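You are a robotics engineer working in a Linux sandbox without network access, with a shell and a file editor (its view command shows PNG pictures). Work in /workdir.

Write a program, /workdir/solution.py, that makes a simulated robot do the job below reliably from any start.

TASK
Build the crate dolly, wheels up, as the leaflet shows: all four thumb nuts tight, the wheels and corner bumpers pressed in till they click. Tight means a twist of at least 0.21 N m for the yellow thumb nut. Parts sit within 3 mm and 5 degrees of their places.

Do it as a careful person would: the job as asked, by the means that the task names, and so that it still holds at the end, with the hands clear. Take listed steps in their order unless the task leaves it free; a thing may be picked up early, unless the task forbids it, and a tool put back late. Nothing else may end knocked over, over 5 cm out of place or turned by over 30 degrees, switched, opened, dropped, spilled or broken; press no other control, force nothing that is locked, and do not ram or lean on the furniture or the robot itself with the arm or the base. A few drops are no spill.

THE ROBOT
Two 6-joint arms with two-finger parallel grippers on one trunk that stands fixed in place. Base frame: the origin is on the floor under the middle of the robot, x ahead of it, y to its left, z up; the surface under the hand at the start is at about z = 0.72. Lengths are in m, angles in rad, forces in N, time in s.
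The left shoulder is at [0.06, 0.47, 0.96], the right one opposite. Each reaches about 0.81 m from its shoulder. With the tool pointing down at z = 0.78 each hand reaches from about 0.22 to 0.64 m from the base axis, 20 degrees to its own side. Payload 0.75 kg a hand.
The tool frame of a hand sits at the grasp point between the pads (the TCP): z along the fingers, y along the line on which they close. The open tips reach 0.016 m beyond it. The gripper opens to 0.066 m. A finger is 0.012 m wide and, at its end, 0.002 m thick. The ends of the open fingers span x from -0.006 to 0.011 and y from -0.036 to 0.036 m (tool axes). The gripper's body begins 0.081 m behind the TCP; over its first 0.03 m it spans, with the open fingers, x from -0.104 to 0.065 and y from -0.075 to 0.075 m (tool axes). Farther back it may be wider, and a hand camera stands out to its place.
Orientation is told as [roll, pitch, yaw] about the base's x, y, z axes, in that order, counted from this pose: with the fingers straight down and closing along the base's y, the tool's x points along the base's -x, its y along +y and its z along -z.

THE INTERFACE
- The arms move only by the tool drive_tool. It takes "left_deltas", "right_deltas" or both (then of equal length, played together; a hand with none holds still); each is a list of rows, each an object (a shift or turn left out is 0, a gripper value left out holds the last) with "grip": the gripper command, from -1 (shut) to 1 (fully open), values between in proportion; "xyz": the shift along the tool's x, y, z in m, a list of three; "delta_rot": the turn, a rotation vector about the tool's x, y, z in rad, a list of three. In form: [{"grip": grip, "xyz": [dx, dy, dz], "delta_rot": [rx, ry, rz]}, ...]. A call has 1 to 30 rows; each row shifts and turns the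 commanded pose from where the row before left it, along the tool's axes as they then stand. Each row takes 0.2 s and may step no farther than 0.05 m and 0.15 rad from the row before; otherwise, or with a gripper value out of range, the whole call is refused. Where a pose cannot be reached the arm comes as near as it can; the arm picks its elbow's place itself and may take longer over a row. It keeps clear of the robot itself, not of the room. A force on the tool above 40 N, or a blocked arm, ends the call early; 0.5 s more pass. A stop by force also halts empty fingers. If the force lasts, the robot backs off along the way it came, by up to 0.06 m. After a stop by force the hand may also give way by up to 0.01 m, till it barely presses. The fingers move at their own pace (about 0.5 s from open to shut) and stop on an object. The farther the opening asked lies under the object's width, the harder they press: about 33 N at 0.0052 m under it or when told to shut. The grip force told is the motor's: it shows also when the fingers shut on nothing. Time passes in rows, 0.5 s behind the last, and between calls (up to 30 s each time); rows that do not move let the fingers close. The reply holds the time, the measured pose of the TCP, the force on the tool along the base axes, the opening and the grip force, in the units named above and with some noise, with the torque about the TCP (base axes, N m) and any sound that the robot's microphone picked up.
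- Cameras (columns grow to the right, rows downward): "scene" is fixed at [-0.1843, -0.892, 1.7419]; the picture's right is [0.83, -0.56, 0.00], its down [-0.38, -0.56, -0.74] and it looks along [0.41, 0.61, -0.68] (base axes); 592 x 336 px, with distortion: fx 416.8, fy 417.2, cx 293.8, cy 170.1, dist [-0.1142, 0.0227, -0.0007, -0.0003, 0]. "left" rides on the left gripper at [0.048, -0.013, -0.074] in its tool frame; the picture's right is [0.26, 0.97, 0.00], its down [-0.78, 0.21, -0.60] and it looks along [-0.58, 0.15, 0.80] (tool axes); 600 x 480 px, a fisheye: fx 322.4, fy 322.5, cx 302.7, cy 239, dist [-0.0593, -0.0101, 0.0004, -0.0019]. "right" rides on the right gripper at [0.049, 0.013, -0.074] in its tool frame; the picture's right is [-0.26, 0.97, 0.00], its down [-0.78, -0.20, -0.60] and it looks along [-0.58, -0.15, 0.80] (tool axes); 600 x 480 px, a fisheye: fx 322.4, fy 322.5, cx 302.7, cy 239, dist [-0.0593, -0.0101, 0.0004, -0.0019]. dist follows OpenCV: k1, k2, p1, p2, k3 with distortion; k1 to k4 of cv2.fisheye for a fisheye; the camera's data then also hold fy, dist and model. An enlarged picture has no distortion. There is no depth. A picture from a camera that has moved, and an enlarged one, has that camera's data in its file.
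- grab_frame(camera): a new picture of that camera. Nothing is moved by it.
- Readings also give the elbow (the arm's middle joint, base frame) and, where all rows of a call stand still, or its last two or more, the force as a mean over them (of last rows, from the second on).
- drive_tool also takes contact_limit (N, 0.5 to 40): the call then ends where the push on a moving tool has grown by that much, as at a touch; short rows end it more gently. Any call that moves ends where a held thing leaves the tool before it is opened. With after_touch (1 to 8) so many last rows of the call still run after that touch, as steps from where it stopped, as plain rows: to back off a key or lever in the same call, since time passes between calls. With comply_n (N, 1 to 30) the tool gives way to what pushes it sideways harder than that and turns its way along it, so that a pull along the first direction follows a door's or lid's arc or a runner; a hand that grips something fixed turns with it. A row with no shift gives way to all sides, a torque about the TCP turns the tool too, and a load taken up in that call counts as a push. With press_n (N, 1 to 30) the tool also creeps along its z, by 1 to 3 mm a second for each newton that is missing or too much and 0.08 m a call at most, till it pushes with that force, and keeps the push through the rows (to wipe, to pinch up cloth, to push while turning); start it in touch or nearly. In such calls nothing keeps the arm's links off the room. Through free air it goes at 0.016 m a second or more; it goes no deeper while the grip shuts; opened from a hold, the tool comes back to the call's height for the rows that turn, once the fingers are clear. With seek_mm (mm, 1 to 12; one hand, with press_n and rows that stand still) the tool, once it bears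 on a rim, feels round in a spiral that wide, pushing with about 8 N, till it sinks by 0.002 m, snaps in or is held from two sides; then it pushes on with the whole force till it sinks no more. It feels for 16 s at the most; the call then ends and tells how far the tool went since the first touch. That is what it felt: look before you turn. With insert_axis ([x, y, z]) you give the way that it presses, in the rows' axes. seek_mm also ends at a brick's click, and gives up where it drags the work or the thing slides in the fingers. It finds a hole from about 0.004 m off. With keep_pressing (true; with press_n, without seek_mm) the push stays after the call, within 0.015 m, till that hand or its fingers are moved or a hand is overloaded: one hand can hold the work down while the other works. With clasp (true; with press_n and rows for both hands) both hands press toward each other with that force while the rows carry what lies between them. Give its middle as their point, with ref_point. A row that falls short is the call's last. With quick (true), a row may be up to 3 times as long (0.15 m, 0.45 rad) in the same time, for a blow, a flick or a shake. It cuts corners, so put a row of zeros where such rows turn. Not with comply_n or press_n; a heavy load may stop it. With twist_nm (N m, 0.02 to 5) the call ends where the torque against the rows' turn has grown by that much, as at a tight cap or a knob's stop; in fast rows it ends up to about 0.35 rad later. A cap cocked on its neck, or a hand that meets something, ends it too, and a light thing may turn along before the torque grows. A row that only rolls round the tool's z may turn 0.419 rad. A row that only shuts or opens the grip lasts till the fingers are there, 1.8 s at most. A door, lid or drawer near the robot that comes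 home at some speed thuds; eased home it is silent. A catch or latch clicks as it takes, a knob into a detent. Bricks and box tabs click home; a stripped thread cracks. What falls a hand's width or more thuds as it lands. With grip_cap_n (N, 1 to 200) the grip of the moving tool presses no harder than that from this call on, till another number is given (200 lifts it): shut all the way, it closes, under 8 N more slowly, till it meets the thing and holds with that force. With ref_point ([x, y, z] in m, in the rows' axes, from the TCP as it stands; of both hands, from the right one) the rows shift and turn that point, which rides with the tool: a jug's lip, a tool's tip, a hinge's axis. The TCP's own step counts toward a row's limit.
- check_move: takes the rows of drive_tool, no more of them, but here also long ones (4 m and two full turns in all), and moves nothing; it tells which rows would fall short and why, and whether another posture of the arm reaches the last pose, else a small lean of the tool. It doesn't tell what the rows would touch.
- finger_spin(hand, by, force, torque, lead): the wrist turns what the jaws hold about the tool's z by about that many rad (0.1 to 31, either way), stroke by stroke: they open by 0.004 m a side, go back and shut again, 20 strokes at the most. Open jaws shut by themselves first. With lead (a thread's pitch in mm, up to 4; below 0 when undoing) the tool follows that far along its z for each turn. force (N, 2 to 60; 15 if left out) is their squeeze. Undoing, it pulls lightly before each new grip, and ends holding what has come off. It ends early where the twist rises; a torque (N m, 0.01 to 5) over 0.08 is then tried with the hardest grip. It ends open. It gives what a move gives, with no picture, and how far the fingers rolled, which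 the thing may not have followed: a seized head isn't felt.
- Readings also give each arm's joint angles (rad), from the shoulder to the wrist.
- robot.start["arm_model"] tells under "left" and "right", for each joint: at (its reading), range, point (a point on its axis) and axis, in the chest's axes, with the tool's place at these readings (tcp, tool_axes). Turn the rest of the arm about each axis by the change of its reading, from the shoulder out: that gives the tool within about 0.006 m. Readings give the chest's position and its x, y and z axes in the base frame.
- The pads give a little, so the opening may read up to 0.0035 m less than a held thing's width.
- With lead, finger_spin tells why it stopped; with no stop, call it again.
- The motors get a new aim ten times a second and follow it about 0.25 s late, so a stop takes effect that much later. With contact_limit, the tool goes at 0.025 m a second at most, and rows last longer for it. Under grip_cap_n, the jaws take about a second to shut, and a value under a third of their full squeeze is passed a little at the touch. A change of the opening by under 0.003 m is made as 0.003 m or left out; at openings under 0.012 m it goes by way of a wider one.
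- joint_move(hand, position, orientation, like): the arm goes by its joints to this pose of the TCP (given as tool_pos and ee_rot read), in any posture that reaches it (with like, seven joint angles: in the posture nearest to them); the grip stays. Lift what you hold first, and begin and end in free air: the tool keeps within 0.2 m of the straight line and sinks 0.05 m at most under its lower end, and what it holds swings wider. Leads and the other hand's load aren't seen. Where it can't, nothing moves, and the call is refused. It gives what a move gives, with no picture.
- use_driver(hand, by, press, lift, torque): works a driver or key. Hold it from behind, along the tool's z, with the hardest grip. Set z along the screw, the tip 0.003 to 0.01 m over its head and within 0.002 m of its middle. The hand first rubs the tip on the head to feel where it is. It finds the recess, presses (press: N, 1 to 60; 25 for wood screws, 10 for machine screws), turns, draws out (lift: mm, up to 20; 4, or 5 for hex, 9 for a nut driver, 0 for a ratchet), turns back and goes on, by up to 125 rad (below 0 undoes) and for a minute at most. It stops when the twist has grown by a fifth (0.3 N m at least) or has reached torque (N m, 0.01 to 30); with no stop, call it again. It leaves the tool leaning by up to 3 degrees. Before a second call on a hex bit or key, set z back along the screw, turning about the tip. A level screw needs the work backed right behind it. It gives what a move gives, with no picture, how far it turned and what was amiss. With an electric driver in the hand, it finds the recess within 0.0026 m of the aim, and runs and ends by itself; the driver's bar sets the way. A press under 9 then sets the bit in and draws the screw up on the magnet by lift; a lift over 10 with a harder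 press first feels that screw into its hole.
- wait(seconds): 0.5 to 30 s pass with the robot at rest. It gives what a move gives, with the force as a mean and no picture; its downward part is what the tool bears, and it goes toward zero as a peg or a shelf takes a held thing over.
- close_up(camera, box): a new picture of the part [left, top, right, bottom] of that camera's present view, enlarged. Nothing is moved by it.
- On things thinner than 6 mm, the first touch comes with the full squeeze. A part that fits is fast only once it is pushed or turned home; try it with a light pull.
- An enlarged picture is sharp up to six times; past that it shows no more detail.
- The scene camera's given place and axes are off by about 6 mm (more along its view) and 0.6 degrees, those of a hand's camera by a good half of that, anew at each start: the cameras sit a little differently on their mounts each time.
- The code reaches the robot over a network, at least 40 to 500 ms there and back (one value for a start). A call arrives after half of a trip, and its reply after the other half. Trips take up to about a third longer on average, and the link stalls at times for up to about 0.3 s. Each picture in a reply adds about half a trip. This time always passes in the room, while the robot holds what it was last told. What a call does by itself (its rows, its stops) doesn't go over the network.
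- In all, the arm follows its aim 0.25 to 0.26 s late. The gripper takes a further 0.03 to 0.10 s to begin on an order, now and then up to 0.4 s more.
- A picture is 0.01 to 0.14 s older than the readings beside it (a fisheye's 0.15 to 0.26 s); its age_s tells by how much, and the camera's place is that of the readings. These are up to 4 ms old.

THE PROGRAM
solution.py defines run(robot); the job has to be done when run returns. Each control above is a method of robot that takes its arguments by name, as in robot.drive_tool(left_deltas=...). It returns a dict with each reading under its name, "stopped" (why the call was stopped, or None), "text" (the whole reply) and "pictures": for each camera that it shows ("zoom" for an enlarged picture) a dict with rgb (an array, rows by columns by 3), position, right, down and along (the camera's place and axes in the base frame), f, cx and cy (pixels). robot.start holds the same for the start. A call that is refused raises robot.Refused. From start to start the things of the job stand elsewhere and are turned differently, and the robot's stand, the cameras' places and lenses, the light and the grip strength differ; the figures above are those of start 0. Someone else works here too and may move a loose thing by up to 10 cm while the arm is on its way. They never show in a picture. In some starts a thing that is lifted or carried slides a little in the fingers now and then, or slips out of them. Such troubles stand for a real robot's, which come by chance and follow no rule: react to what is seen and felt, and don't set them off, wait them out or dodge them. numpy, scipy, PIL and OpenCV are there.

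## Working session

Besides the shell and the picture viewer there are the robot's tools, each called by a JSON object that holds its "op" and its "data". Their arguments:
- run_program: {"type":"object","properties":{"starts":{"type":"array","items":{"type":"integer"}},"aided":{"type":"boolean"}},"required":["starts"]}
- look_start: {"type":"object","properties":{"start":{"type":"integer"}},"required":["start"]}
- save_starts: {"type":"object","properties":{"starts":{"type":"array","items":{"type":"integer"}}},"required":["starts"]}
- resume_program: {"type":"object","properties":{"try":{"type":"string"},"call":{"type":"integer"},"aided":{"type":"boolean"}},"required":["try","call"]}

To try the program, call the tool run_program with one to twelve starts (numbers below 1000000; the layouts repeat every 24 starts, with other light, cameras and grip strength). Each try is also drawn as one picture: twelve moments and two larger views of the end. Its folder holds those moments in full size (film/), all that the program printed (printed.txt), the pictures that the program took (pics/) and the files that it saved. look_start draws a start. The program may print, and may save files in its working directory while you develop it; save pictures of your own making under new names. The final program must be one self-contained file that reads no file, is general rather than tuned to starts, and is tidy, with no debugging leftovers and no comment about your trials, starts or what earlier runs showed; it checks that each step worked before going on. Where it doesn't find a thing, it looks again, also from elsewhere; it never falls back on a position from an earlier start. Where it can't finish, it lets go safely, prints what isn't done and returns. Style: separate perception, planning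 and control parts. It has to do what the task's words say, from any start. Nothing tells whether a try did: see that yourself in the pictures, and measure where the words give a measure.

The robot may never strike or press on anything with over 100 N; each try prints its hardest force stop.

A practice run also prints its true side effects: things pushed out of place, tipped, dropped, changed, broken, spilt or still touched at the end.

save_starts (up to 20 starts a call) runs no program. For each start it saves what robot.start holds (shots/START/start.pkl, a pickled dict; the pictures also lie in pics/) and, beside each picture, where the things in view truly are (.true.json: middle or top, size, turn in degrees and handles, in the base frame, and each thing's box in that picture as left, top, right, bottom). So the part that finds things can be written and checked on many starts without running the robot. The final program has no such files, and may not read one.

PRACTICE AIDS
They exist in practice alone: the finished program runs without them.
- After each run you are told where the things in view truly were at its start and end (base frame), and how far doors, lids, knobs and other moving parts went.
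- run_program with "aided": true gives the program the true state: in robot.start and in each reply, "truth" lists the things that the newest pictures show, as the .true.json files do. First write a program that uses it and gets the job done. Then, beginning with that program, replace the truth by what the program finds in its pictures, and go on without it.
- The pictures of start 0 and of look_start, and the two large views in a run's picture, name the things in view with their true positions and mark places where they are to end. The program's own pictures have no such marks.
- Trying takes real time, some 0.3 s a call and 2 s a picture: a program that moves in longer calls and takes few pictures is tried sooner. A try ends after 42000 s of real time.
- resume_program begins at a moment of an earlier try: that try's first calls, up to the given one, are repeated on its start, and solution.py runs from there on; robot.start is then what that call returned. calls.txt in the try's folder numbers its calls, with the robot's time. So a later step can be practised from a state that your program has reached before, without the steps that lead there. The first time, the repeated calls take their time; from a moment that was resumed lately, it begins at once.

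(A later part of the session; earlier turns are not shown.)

```bash
cd /workdir; cat src/p3_view.py src/p4_belief.py src/p4b_world.py
```

```text
from p0_base import *
from p1_shape import *
# ======================================================================
# Perception: pictures, and fitting shapes to their edges
# ======================================================================

COLOUR_TRUST = np.array([0, 0.9, 0.6, 0.7, 0.4, 0.8, 0.8])


def edge_strength(gradient):
    """0 for the grain of a picture, towards 1 for a plain edge."""
    square = np.maximum(gradient - 0.006, 0) ** 2
    return square / (square + 0.022 ** 2)


class View:
    """One picture with its lens and the pose of its camera."""

    BINS = 8

    def __init__(self, picture):
        self.rgb = np.asarray(picture["rgb"])
        self.height, self.width = self.rgb.shape[:2]
        self.model = picture.get("model") if picture.get("dist") is not None else None
        self.dist = picture.get("dist")
        self.focal = np.array([picture["f"], picture.get("fy", picture["f"])], float)
        self.centre = np.array([picture["cx"], picture["cy"]], float)
        axes = np.array([picture["right"], picture["down"], picture["along"]], float).T
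        self.frame = pose(picture["position"], Rotation.from_matrix(axes).as_matrix())
        self.blockers = []
        self.tone = cv2.GaussianBlur(np.log(self.rgb.astype(np.float32) + 20), (0, 0), 0.8)
        self._cache = {}

    @property
    def eye(self):
        return self.frame[:3, 3]

    def project(self, points):
        local = (np.asarray(points, float) - self.eye) @ self.frame[:3, :3]
        if self.model == "fisheye":
            off_axis = np.maximum(np.hypot(local[..., 0], local[..., 1]), 1e-9)
            angle = np.minimum(np.arctan2(off_axis, local[..., 2]), 1.5)
            flat = local[..., :2] * (self._fisheye(angle) / off_axis)[..., None]
        else:
            flat = local[..., :2] / np.maximum(local[..., 2:], 1e-4)
            if self.model:
                flat = self._radial(flat)
        return flat * self.focal + self.centre

    def _fisheye(self, angle):
        k1, k2, k3, k4 = self.dist
        square = angle * angle
        return angle * (1 + square * (k1 + square * (k2 + square * (k3 + square * k4))))

    def _radial(self, flat):
        k1, k2, p1, p2, k3 = self.dist
        x, y = flat[..., 0], flat[..., 1]
        square = np.minimum(x * x + y * y, 1.5)
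        gain = 1 + square * (k1 + square * (k2 + square * k3))
        return np.stack([x * gain + 2 * p1 * x * y + p2 * (square + 2 * x * x),
                         y * gain + 2 * p2 * x * y + p1 * (square + 2 * y * y)], -1)

    def contains(self, pixels, border=3):
        inside = ((pixels[..., 0] > border) & (pixels[..., 0] < self.width - 1 - border)
                  & (pixels[..., 1] > border) & (pixels[..., 1] < self.height - 1 - border))
        if self.model == "fisheye":
            inside &= np.linalg.norm(pixels - self.centre, axis=-1) < 0.49 * self.width
        return inside

    def sees(self, points, bodies=()):
        seen = self.contains(self.project(points))
        for body in (*self.blockers, *bodies):
            if seen.any():
                seen[seen] = ~body.hides(self.eye, points[seen])
        return seen

    def sample(self, image, pixels):
        """The image's values at a table of pixels."""
        return cv2.remap(image, np.asarray(pixels, np.float32), None, cv2.INTER_LINEAR,
                         borderMode=cv2.BORDER_REPLICATE)

    def cached(self, key, make):
        if key not in self._cache:
            self._cache[key] = make()
        return self._cache[key]

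    def chroma(self):
        """Yellowness and redness, with the light's colour cast taken out."""
        red, green, blue = cv2.split(self.tone)
        yellowness, redness = (red + green) / 2 - blue, red - green
        grey = (np.abs(yellowness) < 0.18) & (np.abs(redness) < 0.18) & (green > 4.5) & (self.rgb.max(2) < 250)
        if grey.sum() > 2000:
            yellowness -= np.median(yellowness[grey][::7])
            redness -= np.median(redness[grey][::7])
        return yellowness, redness

    def colour(self, name):
        """A picture that steps by about 1 between a thing of this colour and what is round it."""
        def make():
            if name in ("light", "dark"):
                return self.tone.mean(2) * (3.0 if name == "light" else -3.0)
            yellowness, redness = self.cached("chroma", self.chroma)
            if name == "blue":
                return ramp(-yellowness, 0.12, 0.38)
            if name == "red":
                return ramp(redness, 0.25, 0.5)
            if name == "yellow":
                return ramp(yellowness, 0.35, 0.65) * ramp(redness, 0.55, 0.4)
            return (ramp(yellowness, 0.07, 0.15) * ramp(yellowness, 0.65, 0.5) * ramp(redness, 0.2, 0.1)
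                    * ramp(self.tone[..., 1], 3.9, 4.2))
        return self.cached(name, make)

    def edge_maps(self, blur):
        """How near each pixel is to an edge, for each direction of its normal; coarser with more blur."""
        def sharp():
            dx = cv2.Sobel(self.tone, cv2.CV_32F, 1, 0, scale=1 / 8)
            dy = cv2.Sobel(self.tone, cv2.CV_32F, 0, 1, scale=1 / 8)
            xx, xy, yy = (cv2.transform(product, np.full((1, 3), 1 / 3)) for product in (dx * dx, dx * dy, dy * dy))
            spread = np.hypot(xx - yy, 2 * xy) + 1e-12
            size = np.sqrt(spread)
            strength = edge_strength(size) * (size > 0.75 * cv2.dilate(size, np.ones((3, 3), np.uint8)))
            cosine, sine = (xx - yy) / spread, 2 * xy / spread
            return [(255 * strength * np.clip(2 * math.cos(a) * cosine + 2 * math.sin(a) * sine - 1, 0, 1))
                    .astype(np.uint8) for a in np.arange(self.BINS) * 2 * math.pi / self.BINS]

        def make():
            step = max(1, blur // 4)
            box = np.ones((2 * (blur // 2) + 1,) * 2, np.uint8)
            maps = np.array([cv2.GaussianBlur(cv2.dilate(m, box)[::step, ::step], (0, 0), 0.6 * blur / step)
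                             for m in self.cached("edges", sharp)])
            maps[:, [0, -1], :] = maps[:, :, [0, -1]] = 0
            return maps
        return self.cached(("edges", blur), make)


class Outline:
    """The edge points of some bodies that a view shows, spread evenly over the picture."""

    def __init__(self, view, bodies, others=(), spacing=4.0):
        self.view = view
        pieces = []
        for body in bodies:
            points, tangents, outward, colours, weights = body.shape.outline(carry(inverse(body.frame), view.eye))
            axes = body.frame[:3, :3].T
            pieces.append((carry(body.frame, points), tangents @ axes, outward @ axes, colours, weights * body.weight))
        points, tangents, outward, colours, weights = (np.concatenate(piece) for piece in zip(*pieces))
        pixels = view.project(points)
        keep = view.contains(pixels) & (np.abs((tangents * unit(points - view.eye)).sum(1)) < 0.968)
        keep = np.flatnonzero(keep)
        keep = keep[view.sees(points[keep], (*bodies, *others))]
        keep = keep[np.unique((pixels[keep] // spacing).astype(int) @ (1, 4096), return_index=True)[1]]
        self.points, self.pixels, self.colours, self.weights = points[keep], pixels[keep], colours[keep], weights[keep]
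        along, out = (view.project(self.points + 0.1 * MM * way[keep]) - self.pixels for way in (tangents, outward))
        normals = unit(along)[:, ::-1] * (1, -1)
        self.normals = normals * np.where((normals * out).sum(1) < 0, -1, 1)[:, None]

    def __len__(self):
        return len(self.points)

    def thin_out(self, count, random):
        """Keep so many points, the weighty ones rather, which then all count the same."""
        chances = np.cumsum(self.weights)
        keep = np.searchsorted(chances, (np.arange(count) + random.random()) / count * chances[-1])
        keep, repeats = np.unique(keep, return_counts=True)
        self.points, self.pixels, self.normals = self.points[keep], self.pixels[keep], self.normals[keep]
        self.colours, self.weights = self.colours[keep], repeats / count

    def flow(self, pivot):
        """Pixels moved by each point per unit of twist about the pivot: (points, 2, 6)."""
        step = 0.05 * MM
        shift = np.stack([self.view.project(self.points + step * axis) - self.pixels for axis in np.eye(3)], -1) / step
        return np.concatenate([shift, np.cross((self.points - pivot)[:, None, :], shift)], -1)

    def colour_steps(self, pixels, gap):
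        """For a row of pixels for each point: how well the colours to both sides suit its edge."""
        factors = np.ones(pixels.shape[:2], np.float32)
        for index in np.unique(self.colours[self.colours > 0]):
            own = self.colours == index
            image, side = self.view.colour(COLOURS[index]), gap * self.normals[own, None, :]
            step = self.view.sample(image, pixels[own] - side) - self.view.sample(image, pixels[own] + side)
            factors[own] = 1 - COLOUR_TRUST[index] * ramp(step, 0.6, 0.1)
        return factors

    def scores(self, shifts, blur):
        """How well the outline lies on edges, for each column of a table of shifts of its points."""
        maps, step = self.view.edge_maps(blur), max(1, blur // 4)
        pixels = self.pixels[:, None, :].astype(np.float32) + shifts
        columns = np.clip(pixels[..., 0] / step + 0.5, 0, maps.shape[2] - 1).astype(np.int32)
        rows = np.clip(pixels[..., 1] / step + 0.5, 0, maps.shape[1] - 1).astype(np.int32)
        bins = np.round(np.arctan2(self.normals[:, 1], self.normals[:, 0]) / math.pi * View.BINS).astype(int)
        near = maps[bins[:, None] % View.BINS, rows, columns] * self.colour_steps(pixels, 1.5 + 0.7 * blur)
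        return self.weights @ near / (255 * self.weights.sum())

    def edges_found(self, reach):
        """Offsets and strengths of the picture's edges along each point's normal."""
        steps = np.arange(-reach - 2, reach + 3, dtype=float)
        across = self.pixels[:, None, :] + steps[None, :, None] * self.normals[:, None, :]
        along = self.normals[:, None, ::-1] * (1, -1)
        left, middle, right = (self.view.sample(self.view.tone, across + k * along) for k in (-1.3, 0, 1.3))
        profile = (left + middle + right) / 3
        normal = np.sqrt(((profile[:, 2:] - profile[:, :-2]) ** 2).mean(2)) / 2
        sideways = np.sqrt(((right - left) ** 2).mean(2))[:, 2:-2] / 2.6
        before, here, after = normal[:, :-2], normal[:, 1:-1], normal[:, 2:]
        peak = (here >= before) & (here > after) & (sideways < 0.6 * here)
        offsets = steps[2:-2] + 0.5 * (before - after) / np.minimum(before - 2 * here + after, -1e-9)
        strengths = edge_strength(here) * self.colour_steps(across[:, 2:-2], 2.5)
        return np.where(peak, offsets, 0), np.where(peak, strengths, 0)


class Fit:
    """A fitted twist about a pivot, the share of the outline that bears it out, and what the edges tell."""

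    def __init__(self, pivot, twist):
        self.pivot, self.twist = pivot, twist
        self.support, self.count = 0.0, 0
        self.information, self.evidence = np.zeros((6, 6)), np.zeros(6)

    @property
    def motion(self):
        return twisted(np.eye(4), self.twist, self.pivot)


def moved_bodies(bodies, motion):
    return [Body(b.shape, motion @ b.frame, b.margin, b.weight) for b in bodies]


def search_motion(view, bodies, others, pivot, spread, keep=3):
    """Twists that bring the outlines roughly onto edges, best first: a shrinking random search."""
    random = np.random.default_rng(0)
    outline = Outline(view, bodies, others, spacing=5.0)
    if len(outline) < 5:
        return [np.zeros(6)]
    outline.thin_out(240, random)
    flow = (outline.flow(pivot) @ spread).astype(np.float32)
    gains, modes = np.linalg.eigh(np.einsum("n,nij,nik->jk", outline.weights, flow, flow))
    gains = np.sqrt(np.maximum(gains, 1e-9))

    def score(trials, blur):
        shifts = (flow @ trials.T.astype(np.float32)).transpose(0, 2, 1)
        return outline.scores(shifts, blur) - 0.004 * (trials * trials).sum(1)

    def distinct(trials, scores, apart, count):
        scaled, chosen = trials @ modes * gains, []
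        while len(chosen) < count and scores.max() > -np.inf:
            chosen.append(scores.argmax())
            scores[np.linalg.norm(scaled - scaled[chosen[-1]], axis=1) < apart] = -np.inf
        return trials[chosen]

    blurs = [b for b in (16, 8, 4) if b < 0.8 * gains.max()] + [2]
    trials = np.vstack([np.zeros(6), 1.2 * random.standard_normal((600 * len(blurs), 6))])
    for blur in blurs:
        trials = distinct(trials, score(trials, blur), blur, 12)
        for size in (1.0, 0.7, 0.4):
            steps = random.standard_normal((len(trials), 32, 6)) * np.minimum(size * blur / gains, 0.6)
            steps[:, 0] = 0
            near = trials[:, None] + steps @ modes.T
            best = score(near.reshape(-1, 6), blur).reshape(len(trials), -1).argmax(1)
            trials = near[np.arange(len(trials)), best]
    return list(distinct(trials, score(trials, 2), 3, keep) @ spread.T)


def refine_motion(view, bodies, others, pivot, spread, twist, widths=(4.0, 2.0, 1.0)):
    """Least squares on the nearest edges, with the spread as the prior."""
    prior = np.linalg.inv(spread @ spread.T)
    fit = Fit(pivot, twist)
    for width in widths:
        outline = Outline(view, moved_bodies(bodies, fit.motion), others)
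        if len(outline) < 5:
            return Fit(pivot, twist)
        rates = np.einsum("ni,nij->nj", outline.normals, outline.flow(pivot + fit.twist[:3]))
        offsets, strengths = outline.edges_found(int(2.5 * width) + 1)
        rows, step = np.arange(len(rates)), np.zeros(6)
        for scale in np.geomspace(width, max(0.5 * width, 0.7), 5):
            misses = offsets - (rates @ step)[:, None]
            weights = strengths / (1 + (misses / (1.5 * scale)) ** 2) ** 2
            best = weights.argmax(1)
            weight, miss = weights[rows, best] * outline.weights, misses[rows, best]
            weighted = rates * weight[:, None] / (1.5 * scale) ** 2
            fit.information = weighted.T @ rates
            step = step + np.linalg.solve(prior + fit.information, weighted.T @ miss - prior @ (fit.twist + step))
        fit.twist = np.r_[fit.twist[:3] + step[:3], turn_vector(turn(step[3:]) @ turn(fit.twist[3:]))]
        fit.evidence = (prior + fit.information) @ fit.twist
        fit.support, fit.count = float(weight.sum() / outline.weights.sum()), len(weight)
    return fit


def fit_bodies(view, bodies, pivot, spread, others=(), search=True):
    """The rigid motion of the bodies that lays their outlines on the edges in the view."""
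    spread = np.diag(spread) if np.ndim(spread) == 1 else spread
    starts = [np.zeros(6), *(search_motion(view, bodies, others, pivot, spread) if search else [])]
    fits = [refine_motion(view, bodies, others, pivot, spread, twist) for twist in starts]
    return max(fits, key=lambda fit: fit.support - 0.004 * np.square(np.linalg.solve(spread, fit.twist)).sum())
from p0_base import *
from p2_kin import *
from p1b_kit import *
from p3_view import *
# ======================================================================
# Perception: where the hands, the mat and the deck truly are
# ======================================================================

class Belief:
    """A Kalman filter over the errors of both arms' readings and the poses of the mat and deck.

    An arm's error is an offset of each joint, a give in proportion to its load,
    and a small rest that is forgotten as the joint moves on.
    """

    OFFSET = np.array([15, 15, 25, 25, 30, 25]) * 1e-3
    GIVE = np.array([0, 15, 15, 15, 15, 0]) * 1e-3
    REST = np.array([1.5, 1.5, 2, 2.5, 2.5, 2.5]) * 1e-3
    MEMORY = 0.4
    NUDGE = np.array([0.5, 0.5, 0.1, 0.3, 0.5, 2]) * 1e-3
    BLUR = np.array([0.15, 0.15, 0.15, 0.6, 0.6, 0.6]) * 1e-3

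    def __init__(self, chains):
        self.chains = chains
        self.slots = {"left": slice(0, 18), "right": slice(18, 36), "mat": slice(36, 42), "deck": slice(42, 48)}
        self.errors = {side: np.zeros((3, 6)) for side in chains}
        self.angles = {}
        self.frames = {}
        self.covariance = np.diag(np.r_[np.tile(np.r_[self.OFFSET, self.GIVE, self.REST], 2), np.zeros(12)] ** 2)

    def weights(self, side, q):
        return np.array([np.ones(6), self.chains[side].loads(q), np.ones(6)])

    def error(self, side, q):
        return (self.errors[side] * self.weights(side, q)).sum(0)

    def true_tool(self, side, q):
        return self.chains[side].forward(q + self.error(side, q))

    def reading_for(self, side, tool):
        """The joint readings at which the tool truly has this pose."""
        q = self.chains[side].solve(tool)
        return q - self.error(side, q)

    def follow(self, side, q):
        """Forget the rest of the error as far as the arm has moved."""
        kept = np.exp(-np.linalg.norm(q - self.angles.get(side, q)) / self.MEMORY)
        self.angles[side] = q
        rest = np.arange(48)[self.slots[side]][12:]
        self.errors[side][2] *= kept
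        self.covariance[rest] *= kept
        self.covariance[:, rest] *= kept
        self.covariance[rest, rest] += (1 - kept ** 2) * self.REST ** 2

    def place(self, name, frame, spread):
        slot = self.slots[name]
        self.frames[name] = frame
        self.covariance[slot] = self.covariance[:, slot] = 0
        self.loosen(name, spread)

    def loosen(self, name, spread):
        slot = self.slots[name]
        self.covariance[slot, slot] += np.diag(np.square(spread))

    def loosen_about(self, name, pivot, angle):
        """The thing may have turned about an upright axis through the pivot."""
        twist = angle * np.r_[np.cross(EZ, self.frames[name][:3, 3] - pivot), EZ]
        self.covariance[self.slots[name], self.slots[name]] += np.outer(twist, twist)

    def tie(self, name, leader, shares):
        """Make a thing's pose as unsure as that of another, and wrong in the same way."""
        own, other = self.slots[name], self.slots[leader]
        common = np.diag(shares) @ self.covariance[other, other]
        self.covariance[own, own] += common
        self.covariance[own, other] = self.covariance[other, own] = common

    def rates(self, side, name, pivot):
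        """How the thing seems to move about the pivot, to the hand's camera, with each unknown."""
        q = self.angles[side]
        _, points, axes = self.chains[side].links(q)
        joints = np.vstack([np.cross(axes, pivot - points).T, axes.T])
        rates = np.zeros((6, 48))
        rates[:, self.slots[side]] = -np.hstack([joints * w for w in self.weights(side, q)])
        if name:
            own = np.eye(6)
            own[:3, 3:] = np.cross(np.eye(3), pivot - self.frames[name][:3, 3]).T
            rates[:, self.slots[name]] = own
        return rates

    def doubted(self, side, name, doubt):
        """The covariance, widened for an arm that has jumped or a deck that has been nudged."""
        extra = np.zeros(48)
        extra[self.slots[side]][12:] = self.REST
        extra[self.slots["deck"]] = self.NUDGE * (name == "deck")
        return self.covariance + np.diag(np.square(doubt * extra))

    def spread(self, side, name, pivot, doubt=0):
        rates = self.rates(side, name, pivot)
        return rates @ self.doubted(side, name, doubt) @ rates.T + np.diag(self.BLUR ** 2)

    def learn(self, side, name, fit):
        """Take in what a fit tells, with as much doubt as its surprise calls for."""
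        def likelihood(doubt):
            prior = self.spread(side, name, fit.pivot, doubt)
            mix = np.eye(6) + fit.information @ prior
            return fit.evidence @ prior @ np.linalg.solve(mix, fit.evidence) - np.linalg.slogdet(mix)[1]

        doubt = max((0, 1, 2, 4, 8), key=lambda d: likelihood(d) - 3 * math.log2(1 + d))
        rates = self.rates(side, name, fit.pivot)
        mix = np.eye(6) + fit.information @ self.spread(side, name, fit.pivot, doubt)
        self.covariance = self.doubted(side, name, doubt)
        gain = self.covariance @ rates.T @ np.linalg.inv(mix)
        step = gain @ fit.evidence
        self.covariance -= gain @ fit.information @ rates @ self.covariance
        self.covariance = (self.covariance + self.covariance.T) / 2
        for key in self.errors:
            self.errors[key] += step[self.slots[key]].reshape(3, 6)
        for key in self.frames:
            self.frames[key] = twisted(self.frames[key], step[self.slots[key]])
        return doubt
from p0_base import *
from p1b_kit import *
# ======================================================================
# The state of the job: parts, seats, and what carries them
# ======================================================================

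KINDS = ("brace", "fork", "nut", "wheel", "bumper")
UNFASTENED = {"brace": 0.0, "fork": 0.0, "nut": 7.5 * MM, "wheel": 1 * MM, "bumper": 1 * MM}
COUNTS = {"brace": 2, "fork": 4, "nut": 4, "wheel": 4, "bumper": 4}


class Part:
    """A part at a pose on the mat or the deck, or in a hand."""

    def __init__(self, kind, carrier, local, score=0.0):
        self.kind, self.carrier, self.local, self.score = kind, carrier, local, score
        self.seat, self.width, self.regrips = None, 0.0, 0
        self.twists = []


class Seat:
    """A place on the deck for a part; a nut or a wheel goes onto the fork of its host seat."""

    def __init__(self, kind, name, local, host=None):
        self.kind, self.name, self.local, self.host = kind, name, local, host
        self.part, self.done, self.leeway = None, False, 0.0
        self.is_handle = kind == "bumper" and local[0, 3] < 0

    def misfit(self, local):
        """How far a part at this pose on the deck is from the seat: sideways, upwards, and in angle."""
        shift, axes = local[:3, 3] - self.local[:3, 3], self.local[:3, :3].T @ local[:3, :3]
        lean, yaw = angle_between(axes[:, 2], EZ), math.atan2(axes[1, 0], axes[0, 0])
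        lean = min(lean, math.pi - lean) if self.kind == "wheel" else lean
        yaw = {"brace": wrapped(yaw, math.pi), "fork": yaw}.get(self.kind, 0)
        return math.hypot(*shift[:2]), shift[2], math.hypot(lean, yaw)

    def holds(self, local, slack=1.0):
        """Whether a part at this pose is on the seat, if not yet fastened."""
        aside, rise, angle = self.misfit(local)
        return aside < 3 * MM * slack and -3 * MM * slack < rise < UNFASTENED[self.kind] + 2.5 * MM and angle < 0.12 * slack


def make_seats():
    rows = {1: "far", -1: "near"}
    seats = [Seat("brace", rows[sx], pose((sx * ROW, 0, 0))) for sx in rows]
    for sx, sy in CORNERS:
        name = rows[sx] + (" left" if sy > 0 else " right")
        fork = Seat("fork", name, pose((sx * ROW, sy * PIN, BRACE_THICKNESS), about_z((1 - sy) * math.pi / 2)))
        seats += [fork,
                  Seat("nut", name, pose((sx * ROW, sy * STUD, BRACE_THICKNESS + PLATE_THICKNESS)), fork),
                  Seat("wheel", name, fork.local @ pose((0, 0, AXLE_HEIGHT), Z_TO_X), fork),
                  Seat("bumper", name, pose((sx * PEG_X, sy * PEG_Y, 0)))]
    return seats


class World:
    def __init__(self, belief):
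        self.belief = belief
        self.parts = []
        self.seats = make_seats()
        self.last_seen = {}
        self.deck_found = True

    @property
    def mat(self):
        return self.belief.frames["mat"]

    @property
    def deck(self):
        return self.belief.frames["deck"]

    def carrier_frame(self, carrier):
        if carrier in self.belief.frames:
            return self.belief.frames[carrier]
        return self.belief.true_tool(carrier, self.belief.angles[carrier])

    def frame(self, part):
        return self.carrier_frame(part.carrier) @ part.local

    def put(self, part, frame, carrier=None):
        part.carrier = carrier or ("deck" if self.over_deck(frame[:3, 3]) else "mat")
        part.local = inverse(self.carrier_frame(part.carrier)) @ frame

    def forget(self, part):
        self.unseat(part)
        self.parts.remove(part)
        self.last_seen[part.kind] = self.frame(part)[:3, 3]

    def seat(self, part, seat, rise=0.0):
        part.carrier, part.local = "deck", shifted(seat.local, rise * EZ)
        part.seat, seat.part, seat.done = seat, part, seat.kind in ("brace", "fork")

    def unseat(self, part):
        if part.seat:
            part.seat.part, part.seat.done, part.seat = None, False, None

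    def missing(self, kind):
        return COUNTS[kind] - sum(part.kind == kind for part in self.parts)

    def loose(self, kind=None):
        return [p for p in self.parts if not p.seat and p.carrier in ("mat", "deck") and kind in (None, p.kind)]

    def stages(self):
        """The open seats in the leaflet's order; last come the near pegs, by which the deck is moved."""
        stages = [[seat for seat in self.seats if (seat.kind, seat.is_handle, seat.done) == (kind, last, False)]
                  for kind in KINDS for last in (False, True)]
        return [seats for seats in stages if seats]

    def held(self):
        return [part for part in self.parts if part.carrier not in ("mat", "deck")]

    def over_deck(self, points):
        local = carry(inverse(self.deck), points)
        return (np.abs(local[..., :2]) < DECK_HALF).all(-1)

    def over_mat(self, points, margin=0.0):
        return (np.abs(carry(inverse(self.mat), points)[..., :2]) < MAT_HALF + margin).all(-1)

    def ground(self, points):
        """The height of the table, the mat or the deck under these points."""
        flat = np.asarray(points)[..., :2]
        deck, mat = (frame[2, 3] - (flat - frame[:2, 3]) @ frame[:2, 2] / frame[2, 2] for frame in (self.deck, self.mat))
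        level = np.concatenate([flat, mat[..., None]], -1)
        return np.where(self.over_deck(level), deck, mat - MAT_THICKNESS * ~self.over_mat(level))

    def body(self, thing, margin=-0.3 * MM, weight=1.0):
        if thing in ("mat", "deck"):
            return Body(SHAPES[thing], self.belief.frames[thing], margin, weight)
        return Body(SHAPES[thing.kind], self.frame(thing), margin, weight)

    def bodies(self, margin=0.0, without=()):
        return [self.body(thing, margin) for thing in ("deck", *self.parts) if thing not in without]
```

```bash
cd /workdir; cat src/p9_work.py
```

```text
from p6_sight import *
from p8_plan import *
# ======================================================================
# Control: the skills
# ======================================================================

class Mover:
    """Takes the hands through free air, one at a time while the other waits at its side."""

    def __init__(self, rig, world):
        self.rig, self.world = rig, world

    def parking(self, hand):
        return tool_pose(0, 0, (0.3, math.copysign(0.5, hand.chain.shoulder[1]), 0.94))

    def park(self, hand):
        if not hand.parked:
            self.go(hand, self.parking(hand))
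            hand.parked = True

    def go(self, hand, goal):
        relief, hand.parked = Relief(self.world), False
        tools = route(hand, hand.tool, goal, relief)
        if not tools:
            legs = route(hand, hand.tool, self.parking(hand), relief), route(hand, self.parking(hand), goal, relief)
            if not all(legs):
                raise Trouble("there is no free way for the hand")
            tools = legs[0] + legs[1]
        hand.trim *= 0.5
        hand.follow(tools, still=2)
        if np.linalg.norm(hand.miss(goal)[:3]) > 14 * MM:
            note("LARGE MISS", hand.miss(goal) * 1000)  #D
            hand.restart()
        note("go", hand.side, len(tools), goal[:3, 3] * 1000, "lean %.0f" % (angle_between(goal[:3, 2], -EZ) / DEG), "q", hand.q * 10, "miss", hand.miss(goal) * 1000)  #D

    def travel(self, hand, goal):
        for other in self.rig.hands.values():
            if other is not hand:
                self.park(other)
        self.go(hand, goal)

    def hover(self, hand, goal):
        """Travel to a pose from which the hand is to go down."""
        goal = within_reach(hand.chain, goal)
        self.travel(hand, goal)
        hand.settle(goal, within=3.5 * MM, turn_within=0.04, tries=3)

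    def rise(self, hand, height):
        hand.move(within_reach(hand.chain, shifted(hand.tool, height * EZ)), step=0.008, free=False)


class Skill:
    def __init__(self, rig, world, sight, mover):
        self.rig, self.world, self.sight, self.mover = rig, world, sight, mover

    def touched_deck(self, hard=False):
        """The deck lies loose: it may have slid a little, or rocked on the blocks."""
        self.rig.belief.loosen("deck", spreads(2, 0.4, 0.008, 0.012) if hard else spreads(0.7, 0.1, 0.002, 0.004))

    def verify(self, view, seat, rise):
        """The pose on the deck of the seat's part, which must show there at about this height."""
        frame, support = self.sight.refit(view, seat.part, spreads(1, 2, 0.015, 0.015),
                                          self.world.deck @ shifted(seat.local, rise * EZ))
        local = inverse(self.world.deck) @ frame
        note("  verify", seat.kind, seat.name, np.array(seat.misfit(local)) * 1000)  #D
        if support < Sight.GONE or not seat.holds(local):
            self.world.forget(seat.part)
            raise Trouble(f"the {seat.name} {seat.kind} is not on its seat")
        return local


class Carrying(Skill):
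    """Picks a part up and puts it on a seat or down at a spot."""

    ENTRIES = {"brace": STUD_HEIGHT, "fork": STUD_HEIGHT - BRACE_THICKNESS, "wheel": 34 * MM, "bumper": PEG_HEIGHT,
               "nut": STUD_HEIGHT - BRACE_THICKNESS - PLATE_THICKNESS}
    TAIL_HOLE = np.array([0, STUD - PIN, 0])

    def run(self, step):
        self.pick(step.hand, step.part, step.grip, step.turn)
        if step.seat:
            self.insert(step.hand, step.seat)
        else:
            self.put_down(step.hand, step.spot)

    def pick(self, hand, part, grip, turn):
        def goal(rise=0.0):
            return shifted(self.world.frame(part) @ PICK_TURNS[part.kind][turn] @ grip.tool, rise * EZ)

        def find(within):
            if not self.sight.locate(self.sight.look(hand), part, within):
                self.world.forget(part)
                raise Trouble(f"the {part.kind} is no longer there")
            if pose_costs(hand, goal()[None], grip.fingers, relief, slack=4 * MM)[0] == np.inf:
                raise Trouble(f"the {part.kind} lies otherwise than it seemed")

        relief, skewed = Relief(self.world, [part]), turn >= len(SYMMETRIES[part.kind])
        hand.grip(grip.opening + 8 * MM * skewed)
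        self.mover.hover(hand, goal(HOVER))
        find(4)
        hand.move(goal(16 * MM), step=0.01)
        find(1.5)
        hand.settle(goal(12 * MM), within=1.2 * MM, weights=(1, 1, 0.4), tries=3)
        hand.move(goal(), step=0.004)
        hand.settle(goal(), within=1 * MM, tries=2)
        note("  at grip", hand.miss(goal()) * 1000)  #D
        hand.grip(0)
        note("  gripped", hand.width * 1000, hand.squeeze)  #D
        if not -(7.5 if part.kind == "bumper" else 4) * MM < hand.width - grip.width < (6 if skewed else 1.5) * MM:
            self.let_go(hand, grip.opening)
            part.score *= 0.8
            raise Trouble(f"the fingers did not close on the {part.kind}")
        self.world.put(part, hand.tool @ inverse(grip.tool) if skewed else self.world.frame(part), hand.side)
        part.local[:3, 3] -= EY * carry(part.local, MIDDLES[part.kind] * (0, 0, 1))[1]
        hand.load, hand.held_width, part.width = part, min(hand.width, grip.width), grip.width
        self.mover.rise(hand, 30 * MM)

    def let_go(self, hand, opening):
        hand.release(opening)
        hand.load = None
        self.mover.rise(hand, 35 * MM)

    def turned_for(self, hand, carrier, local):
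        """Of the poses of the load that look the same as this one, that which suits the hand best."""
        part = hand.load
        costs = grip_costs(hand, part.kind, self.world.carrier_frame(carrier) @ local, Relief(self.world),
                           [Grip(inverse(part.local), part.width)], slack=4 * MM)[0]
        if costs.min() == np.inf:
            raise Trouble(f"the {part.kind} cannot be put there as it is held")
        return local @ SYMMETRIES[part.kind][costs.argmin()]

    def sight_load(self, hand, carrier, within):
        view = self.sight.look_at_deck(hand) if carrier == "deck" else self.sight.look(hand)
        hand.check_load()
        if not self.sight.locate_load(view, within) and not self.sight.locate_load(view, 3 * within):
            note("LOAD NOT SEEN")  #D

    def approach(self, hand, carrier, local, entry):
        """Bring the load to just above its place; gives the tool's pose for any height over that."""
        local = self.turned_for(hand, carrier, local)

        def goal(rise):
            return self.world.carrier_frame(carrier) @ shifted(local, rise * EZ) @ inverse(hand.load.local)

        self.mover.hover(hand, goal(HOVER))
        self.sight_load(hand, carrier, 3)
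        if hand.chain.stretch(goal(entry)) > LONGEST + 5 * MM:
            raise Trouble(f"the {hand.load.kind} has slid too far in the hand")
        hand.move(goal(entry + 5 * MM), step=0.008)
        return goal

    def insert(self, hand, seat):
        part, entry = hand.load, self.ENTRIES[seat.kind]
        rest = UNFASTENED[seat.kind] * (seat.kind == "nut")
        goal, clicks = self.approach(hand, "deck", seat.local, entry), self.rig.clicks
        for attempt in range(4):
            self.sight_load(hand, "deck", 1.5 if attempt else 0.8)
            if seat.kind == "fork":
                entered = self.hook_tail(hand, goal, seat, entry, (-1) ** attempt)
            else:
                entered = self.line_up(hand, goal(entry + 2.5 * MM), (0, 0, 0))
            sought = entered and self.lower(hand, goal, seat, entry - 6 * MM * (seat.kind == "fork"), rest)
            if entered:
                self.touched_deck(sought)
                self.sight_load(hand, "deck", 1.5)
                note("  down", np.array(seat.misfit(self.on_deck(part))) * 1000, hand.force)  #D
                if seat.holds(self.on_deck(part), slack=1.8):
                    break
            hand.move(goal(entry + 6 * MM), step=0.005, free=False)
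            self.touched_deck(sought)
        else:
            raise Trouble(f"the {seat.name} {seat.kind} does not go on")
        self.world.seat(part, seat, rest)
        seat.done |= self.rig.clicks > clicks
        self.let_go(hand, min(part.width + 13 * MM, FULL_WIDTH))
        self.touched_deck(sought)
        self.verify(self.sight.look_at_deck(hand), seat, rest)

    def on_deck(self, part):
        return inverse(self.world.deck) @ self.world.frame(part)

    def line_up(self, hand, tool, point):
        """Settle at this pose, minding this point of the load; tells whether it is near enough to go down."""
        point = carry(hand.load.local, point)
        hand.settle(tool, within=0.6 * MM, turn_within=0.01, weights=(1, 1, 0.3), tries=6, point=point)
        note("  lined up", hand.miss(tool, point) * 1000)  #D
        return np.linalg.norm(hand.miss(tool, point)[:2]) < 2 * MM

    def hook_tail(self, hand, goal, seat, entry, side):
        """Bring the hole in a fork's tail down over its stud; tells whether it went on.

        A tail that misses swings up between the pads and slides outwards as it does,
        so the hand aims a little short and sways the tail while it goes down.
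        """
        def swayed(depth, sway):
            frame = self.world.deck @ seat.local
            twist = np.r_[0.4 * MM * frame[:3, 1], side * sway / (PIN - STUD) * frame[:3, 2]]
            return twisted(goal(entry - depth), twist, frame[:3, 3])

        if not self.line_up(hand, swayed(-2 * MM, 0), self.TAIL_HOLE):
            return False
        depths = np.arange(-1, 7.1, 0.5)
        sways = np.interp(depths, (2, 3, 4.5, 6, 7), (0, 1.3, -1.3, 1.3, 0))
        hand.follow([swayed(depth * MM, sway * MM) for depth, sway in zip(depths, sways)], free=False)
        self.touched_deck()
        self.sight_load(hand, "deck", 1.6)
        hole = carry(inverse(seat.local) @ self.on_deck(hand.load), self.TAIL_HOLE) - self.TAIL_HOLE
        note("  hooked", hole * 1000, np.array(seat.misfit(self.on_deck(hand.load))) * 1000, hand.force)  #D
        return hole[2] < entry - 2.2 * MM and math.hypot(*hole[:2]) < 3 * MM

    def lower(self, hand, goal, seat, entry, rest):
        """Go down in stages, and feel for the hole where the load does not follow; tells whether that was needed."""
        def lag(rise):
            return self.on_deck(hand.load)[2, 3] - seat.local[2, 3] - rise

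        sought = False
        for rise in np.linspace(entry, rest - 3 * MM, math.ceil((entry - rest) / (8 * MM)) + 1)[1:]:
            if lag(rise) > 0:
                hand.move(goal(rise), step=0.002, free=False)
            note("  lower", rise * 1000, "lag", lag(rise) * 1000, hand.force)  #D
            if lag(max(rise, rest)) > 3.5 * MM:
                sought = True
                hand.seek(-self.world.deck[:3, 2])
                note("  SEEK", lag(rise) * 1000, (self.on_deck(hand.load) - seat.local)[:2, 3] * 1000, hand.force)  #D
                if lag(max(rise, rest)) > 3.5 * MM:
                    break
                dragged = (self.on_deck(hand.load) - seat.local)[:3, 3] * (1, 1, 0)
                self.rig.belief.frames["deck"] = self.world.deck @ pose(0.7 * dragged)
        return sought

    def put_down(self, hand, spot):
        part = hand.load
        goal = self.approach(hand, spot.carrier, spot.local, 5 * MM)
        hand.settle(goal(8 * MM), within=1.2 * MM, weights=(1, 1, 0.4), tries=3)
        hand.move(goal(-2 * MM), step=0.003, free=False)
        self.world.put(part, self.world.frame(part), spot.carrier)
        part.regrips += 1
        self.let_go(hand, min(part.width + 13 * MM, FULL_WIDTH))
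        if not self.sight.locate(self.sight.look(hand), part, 3):
            self.world.forget(part)

    def abandon(self, hand):
        """Lower the load onto whatever is under it, and let go."""
        part = hand.load
        gap = Relief(self.world).gaps(self.world.frame(part), PART_POINTS[part.kind], Relief.TIGHT)
        self.world.forget(part)
        try:
            hand.move(shifted(hand.tool, -gap * EZ), step=0.005, free=False)
        finally:
            self.let_go(hand, min(part.width + 13 * MM, FULL_WIDTH))


class Screwing(Skill):
    """Runs a nut down with the wrist, stroke by stroke, till the wrist feels it grow tight."""

    PITCH, OPENING, UNSURE = 1.25 * MM, 42 * MM, 2.2 * MM
    ROLL, LONG_STEP, SHORT_STEP = 2.7, 0.3, 0.08
    SEATED = 0.2
    TIGHT = {1: 0.48, 2: 0.41, 4: 0.36}

    def run(self, step):
        hand, seat = step.hand, step.seat
        hand.grip(self.OPENING)
        self.mover.hover(hand, self.tool(hand, seat, -self.ROLL, HOVER))
        self.measure(hand, seat)
        hand.move(self.tool(hand, seat, -self.ROLL, 14 * MM), step=0.01)
        height, stalls = self.measure(hand, seat), 0
        hand.settle(self.tool(hand, seat, -self.ROLL, 12 * MM), within=1.5 * MM, weights=(1, 1, 0.4), tries=3)
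        hand.move(self.tool(hand, seat, -self.ROLL), step=0.004)
        while stalls < 3 and not self.stroke(hand, seat, height):
            hand.settle(self.tool(hand, seat, self.ROLL), within=2.5 * MM, turn_within=0.2, tries=2)
            hand.follow(self.turning(hand, seat, self.ROLL, -self.ROLL), quick=True)
            before, height = height, self.measure(hand, seat)
            stalls += before - height < 0.25 * self.PITCH
        self.mover.rise(hand, 35 * MM)
        seat.leeway += 0.5 * MM
        if stalls == 3 or self.measure(hand, seat) > 1.8 * MM + seat.leeway:
            seat.part.twists = []
            raise Trouble(f"the {seat.name} nut does not run home")
        seat.done = True

    def measure(self, hand, seat):
        """How far the nut still is above its seat."""
        local = self.verify(self.sight.look_at_deck(hand), seat, seat.misfit(seat.part.local)[1])
        seat.part.local = shifted(seat.local, max(0, seat.misfit(local)[1]) * EZ)
        return seat.misfit(local)[1]

    def tool(self, hand, seat, roll, rise=0.0):
        """The tool round the nut, with the last joint at this angle."""
        frame = self.world.deck @ shifted(seat.part.local, rise * EZ)
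        return frame @ spinning_pose((hand.chain.solve(frame @ spinning_pose(0))[5] - roll) / DEG)

    def turning(self, hand, seat, start, end, sink=0.0):
        shares = np.linspace(0, 1, math.ceil(abs(end - start) / 0.4) + 1)[1:]
        return [self.tool(hand, seat, start + share * (end - start), -sink * share) for share in shares]

    def stroke(self, hand, seat, height):
        """Grip the nut and turn it, at one go as far as it is sure to run free; tells whether it is tight."""
        roll = np.clip((height - self.UNSURE) / self.PITCH * 2 * math.pi - self.ROLL, -self.ROLL, self.ROLL)
        hand.settle(self.tool(hand, seat, -self.ROLL), within=0.9 * MM, turn_within=0.015, tries=3)
        hand.grip(0)
        note("  on nut", hand.width * 1000, hand.miss(self.tool(hand, seat, -self.ROLL)) * 1000)  #D
        try:
            if roll > -self.ROLL:
                hand.follow(self.turning(hand, seat, -self.ROLL, roll, 1 * MM), free=False, force=-2 * EZ, quick=True)
                note("  free", roll, hand.miss(self.tool(hand, seat, roll)) * 1000, hand.force, -hand.torque[2] * -1)  #D
            return self.tighten(hand, seat, roll)
        finally:
            hand.release(self.OPENING)
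            self.touched_deck(hard=roll < self.ROLL)

    def tighten(self, hand, seat, roll):
        """Turn by feel to the end of the stroke, bearing down so that the deck stays; tells whether it is tight."""
        twists, deck, turned = seat.part.twists, self.world.deck, 0.0
        step = self.SHORT_STEP
        while roll < self.ROLL:
            roll = min(roll + step, self.ROLL)
            hand.follow([self.tool(hand, seat, roll, -1 * MM)], free=False, force=-(10 + 8 * ramp(turned, 0.01, 0.05)) * EZ)
            twists.append(-hand.torque @ hand.tool[:3, 2])
            note("  turn %.2f lag %.0f twist %.2f" % (roll, (hand.goal - hand.q)[5] * 1000, twists[-1]), hand.force, hand.width * 1000, hand.miss(self.tool(hand, seat, roll))[:3] * 1000)  #D
            if twists[-1] > self.SEATED:
                self.touched_deck()
                self.rig.belief.loosen_about("deck", self.world.frame(seat.part)[:3, 3], 0.3 * step)
                self.sight.look_at_deck(hand)
                turned = -twist_between(deck, self.world.deck)[5]
                note("  turned", turned * 1000)  #D
            if self.is_tight(twists, turned):
                return True
            step = self.SHORT_STEP if max(twists[-2:]) > self.SEATED else self.LONG_STEP
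        return False

    def is_tight(self, twists, turned):
        """By the hardest twists felt, or by the deck's going round with the nut."""
        return (any(np.greater(twists, twist).sum() >= count for count, twist in self.TIGHT.items())
                or turned > 0.06 and max(twists) > 0.39 - 0.7 * turned)


class Pressing(Skill):
    """Presses a wheel or a bumper home with the fingertips till it clicks."""

    FORCES = (10, 17, 23, 28, 32, 36)
    MOST = 33

    def run(self, step):
        hand, seat = step.hand, step.seat

        def goal(rise):
            return self.world.deck @ pose(seat.local[:3, 3] + rise * EZ) @ step.tool

        hand.grip(PRESS_OPENINGS[seat.kind])
        self.mover.hover(hand, goal(20 * MM))
        self.verify(self.sight.look_at_deck(hand), seat, 0.0)
        hand.settle(goal(5 * MM), within=1 * MM, weights=(1, 1, 0.4), tries=4)
        hand.move(goal(0), step=0.003, free=False)
        clicks = self.rig.clicks
        for force in self.FORCES:
            hand.follow([goal(0)], free=False, force=-force * self.world.deck[:3, 2], point=(TIP_MIDDLE, 0, TIP))
            note("  press", force, hand.force, hand.torque, "miss", hand.miss(goal(0), (TIP_MIDDLE, 0, TIP)) * 1000, self.rig.clicks - clicks)  #D
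            if self.rig.clicks > clicks or hand.force[2] > self.MOST:
                break
        seat.done = self.rig.clicks > clicks
        hand.move(goal(0), step=0.01, free=False)
        self.touched_deck(hard=True)
        self.mover.rise(hand, 25 * MM)
        if not seat.done:
            raise Trouble(f"the {seat.name} {seat.kind} has not clicked")


class Shifting(Skill):
    """Moves the deck with both hands by its near pegs, with that edge raised over the blocks."""

    TILT, PEG_WIDTH, OPENING = 0.11, 11.4 * MM, 30 * MM

    def run(self, step):
        world, hands = self.world, list(self.rig.hands.values())
        for hand in hands:
            self.mover.park(hand)
        for hand in hands:
            self.reach(hand, peg_hold(hand, step.pitch))
        self.rig.drive({hand: [] for hand in hands}, 0, 0)
        note("  pegs", [hand.width * 1000 for hand in hands])  #D
        holds = {hand: inverse(world.deck) @ hand.tool for hand in hands}
        start = self.station(holds)
        try:
            if any(abs(hand.width - self.PEG_WIDTH) > 3 * MM for hand in hands):
                raise Trouble("the fingers did not close on the pegs")
            self.lead(holds, lifted_deck(start, self.TILT), 0.004)
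            self.lead(holds, lifted_deck(step.station, self.TILT), 0.006)
            self.lead(holds, lifted_deck(2 * np.array(step.station) - self.station(holds), self.TILT), 0.002)
        finally:
            self.set_down(holds)

    def reach(self, hand, hold):
        def goal(rise):
            return self.world.deck @ shifted(hold, rise * EZ)

        hand.grip(self.OPENING)
        self.mover.go(hand, within_reach(hand.chain, goal(HOVER)))
        self.sight.look_at_deck(hand)
        hand.move(goal(16 * MM), step=0.008)
        self.sight.look_at_deck(hand)
        hand.settle(goal(14 * MM), within=1.2 * MM, tries=3)
        hand.move(goal(0), step=0.004)
        hand.settle(goal(0), within=1 * MM, tries=2)

    def station(self, holds):
        """Where the deck is on the mat, by the hands that hold it."""
        return np.mean([(inverse(self.world.mat) @ hand.tool @ inverse(hold))[:2, 3] for hand, hold in holds.items()], axis=0)

    def lead(self, holds, local, step):
        frames = line(self.world.deck, self.world.mat @ local, step, 0.012)
        self.rig.belief.frames["deck"] = frames[-1]
        self.rig.drive({hand: hand.aims([frame @ hold for frame in frames]) for hand, hold in holds.items()})
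        note("  lead", self.station(holds) * 1000, [(hand.miss(frames[-1] @ hold) * 1000, hand.force) for hand, hold in holds.items()])  #D

    def set_down(self, holds):
        station = self.station(holds)
        resting = resting_deck(station)
        self.lead(holds, twisted(resting, np.r_[0, 0, -1 * MM, 0, 0, 0]), 0.004)
        self.rig.drive({hand: [hand.relaxed()] for hand in holds}, 1, self.OPENING)
        self.rig.belief.place("deck", self.world.mat @ resting, spreads(3, 1, 0.012, 0.01))
        for hand in holds:
            self.mover.rise(hand, 50 * MM)
        for hand in holds:
            self.sight.look_at_deck(hand)
        note("  deck at", twist_between(resting, inverse(self.world.mat) @ self.world.deck) * 1000, "from", station * 1000)  #D
```

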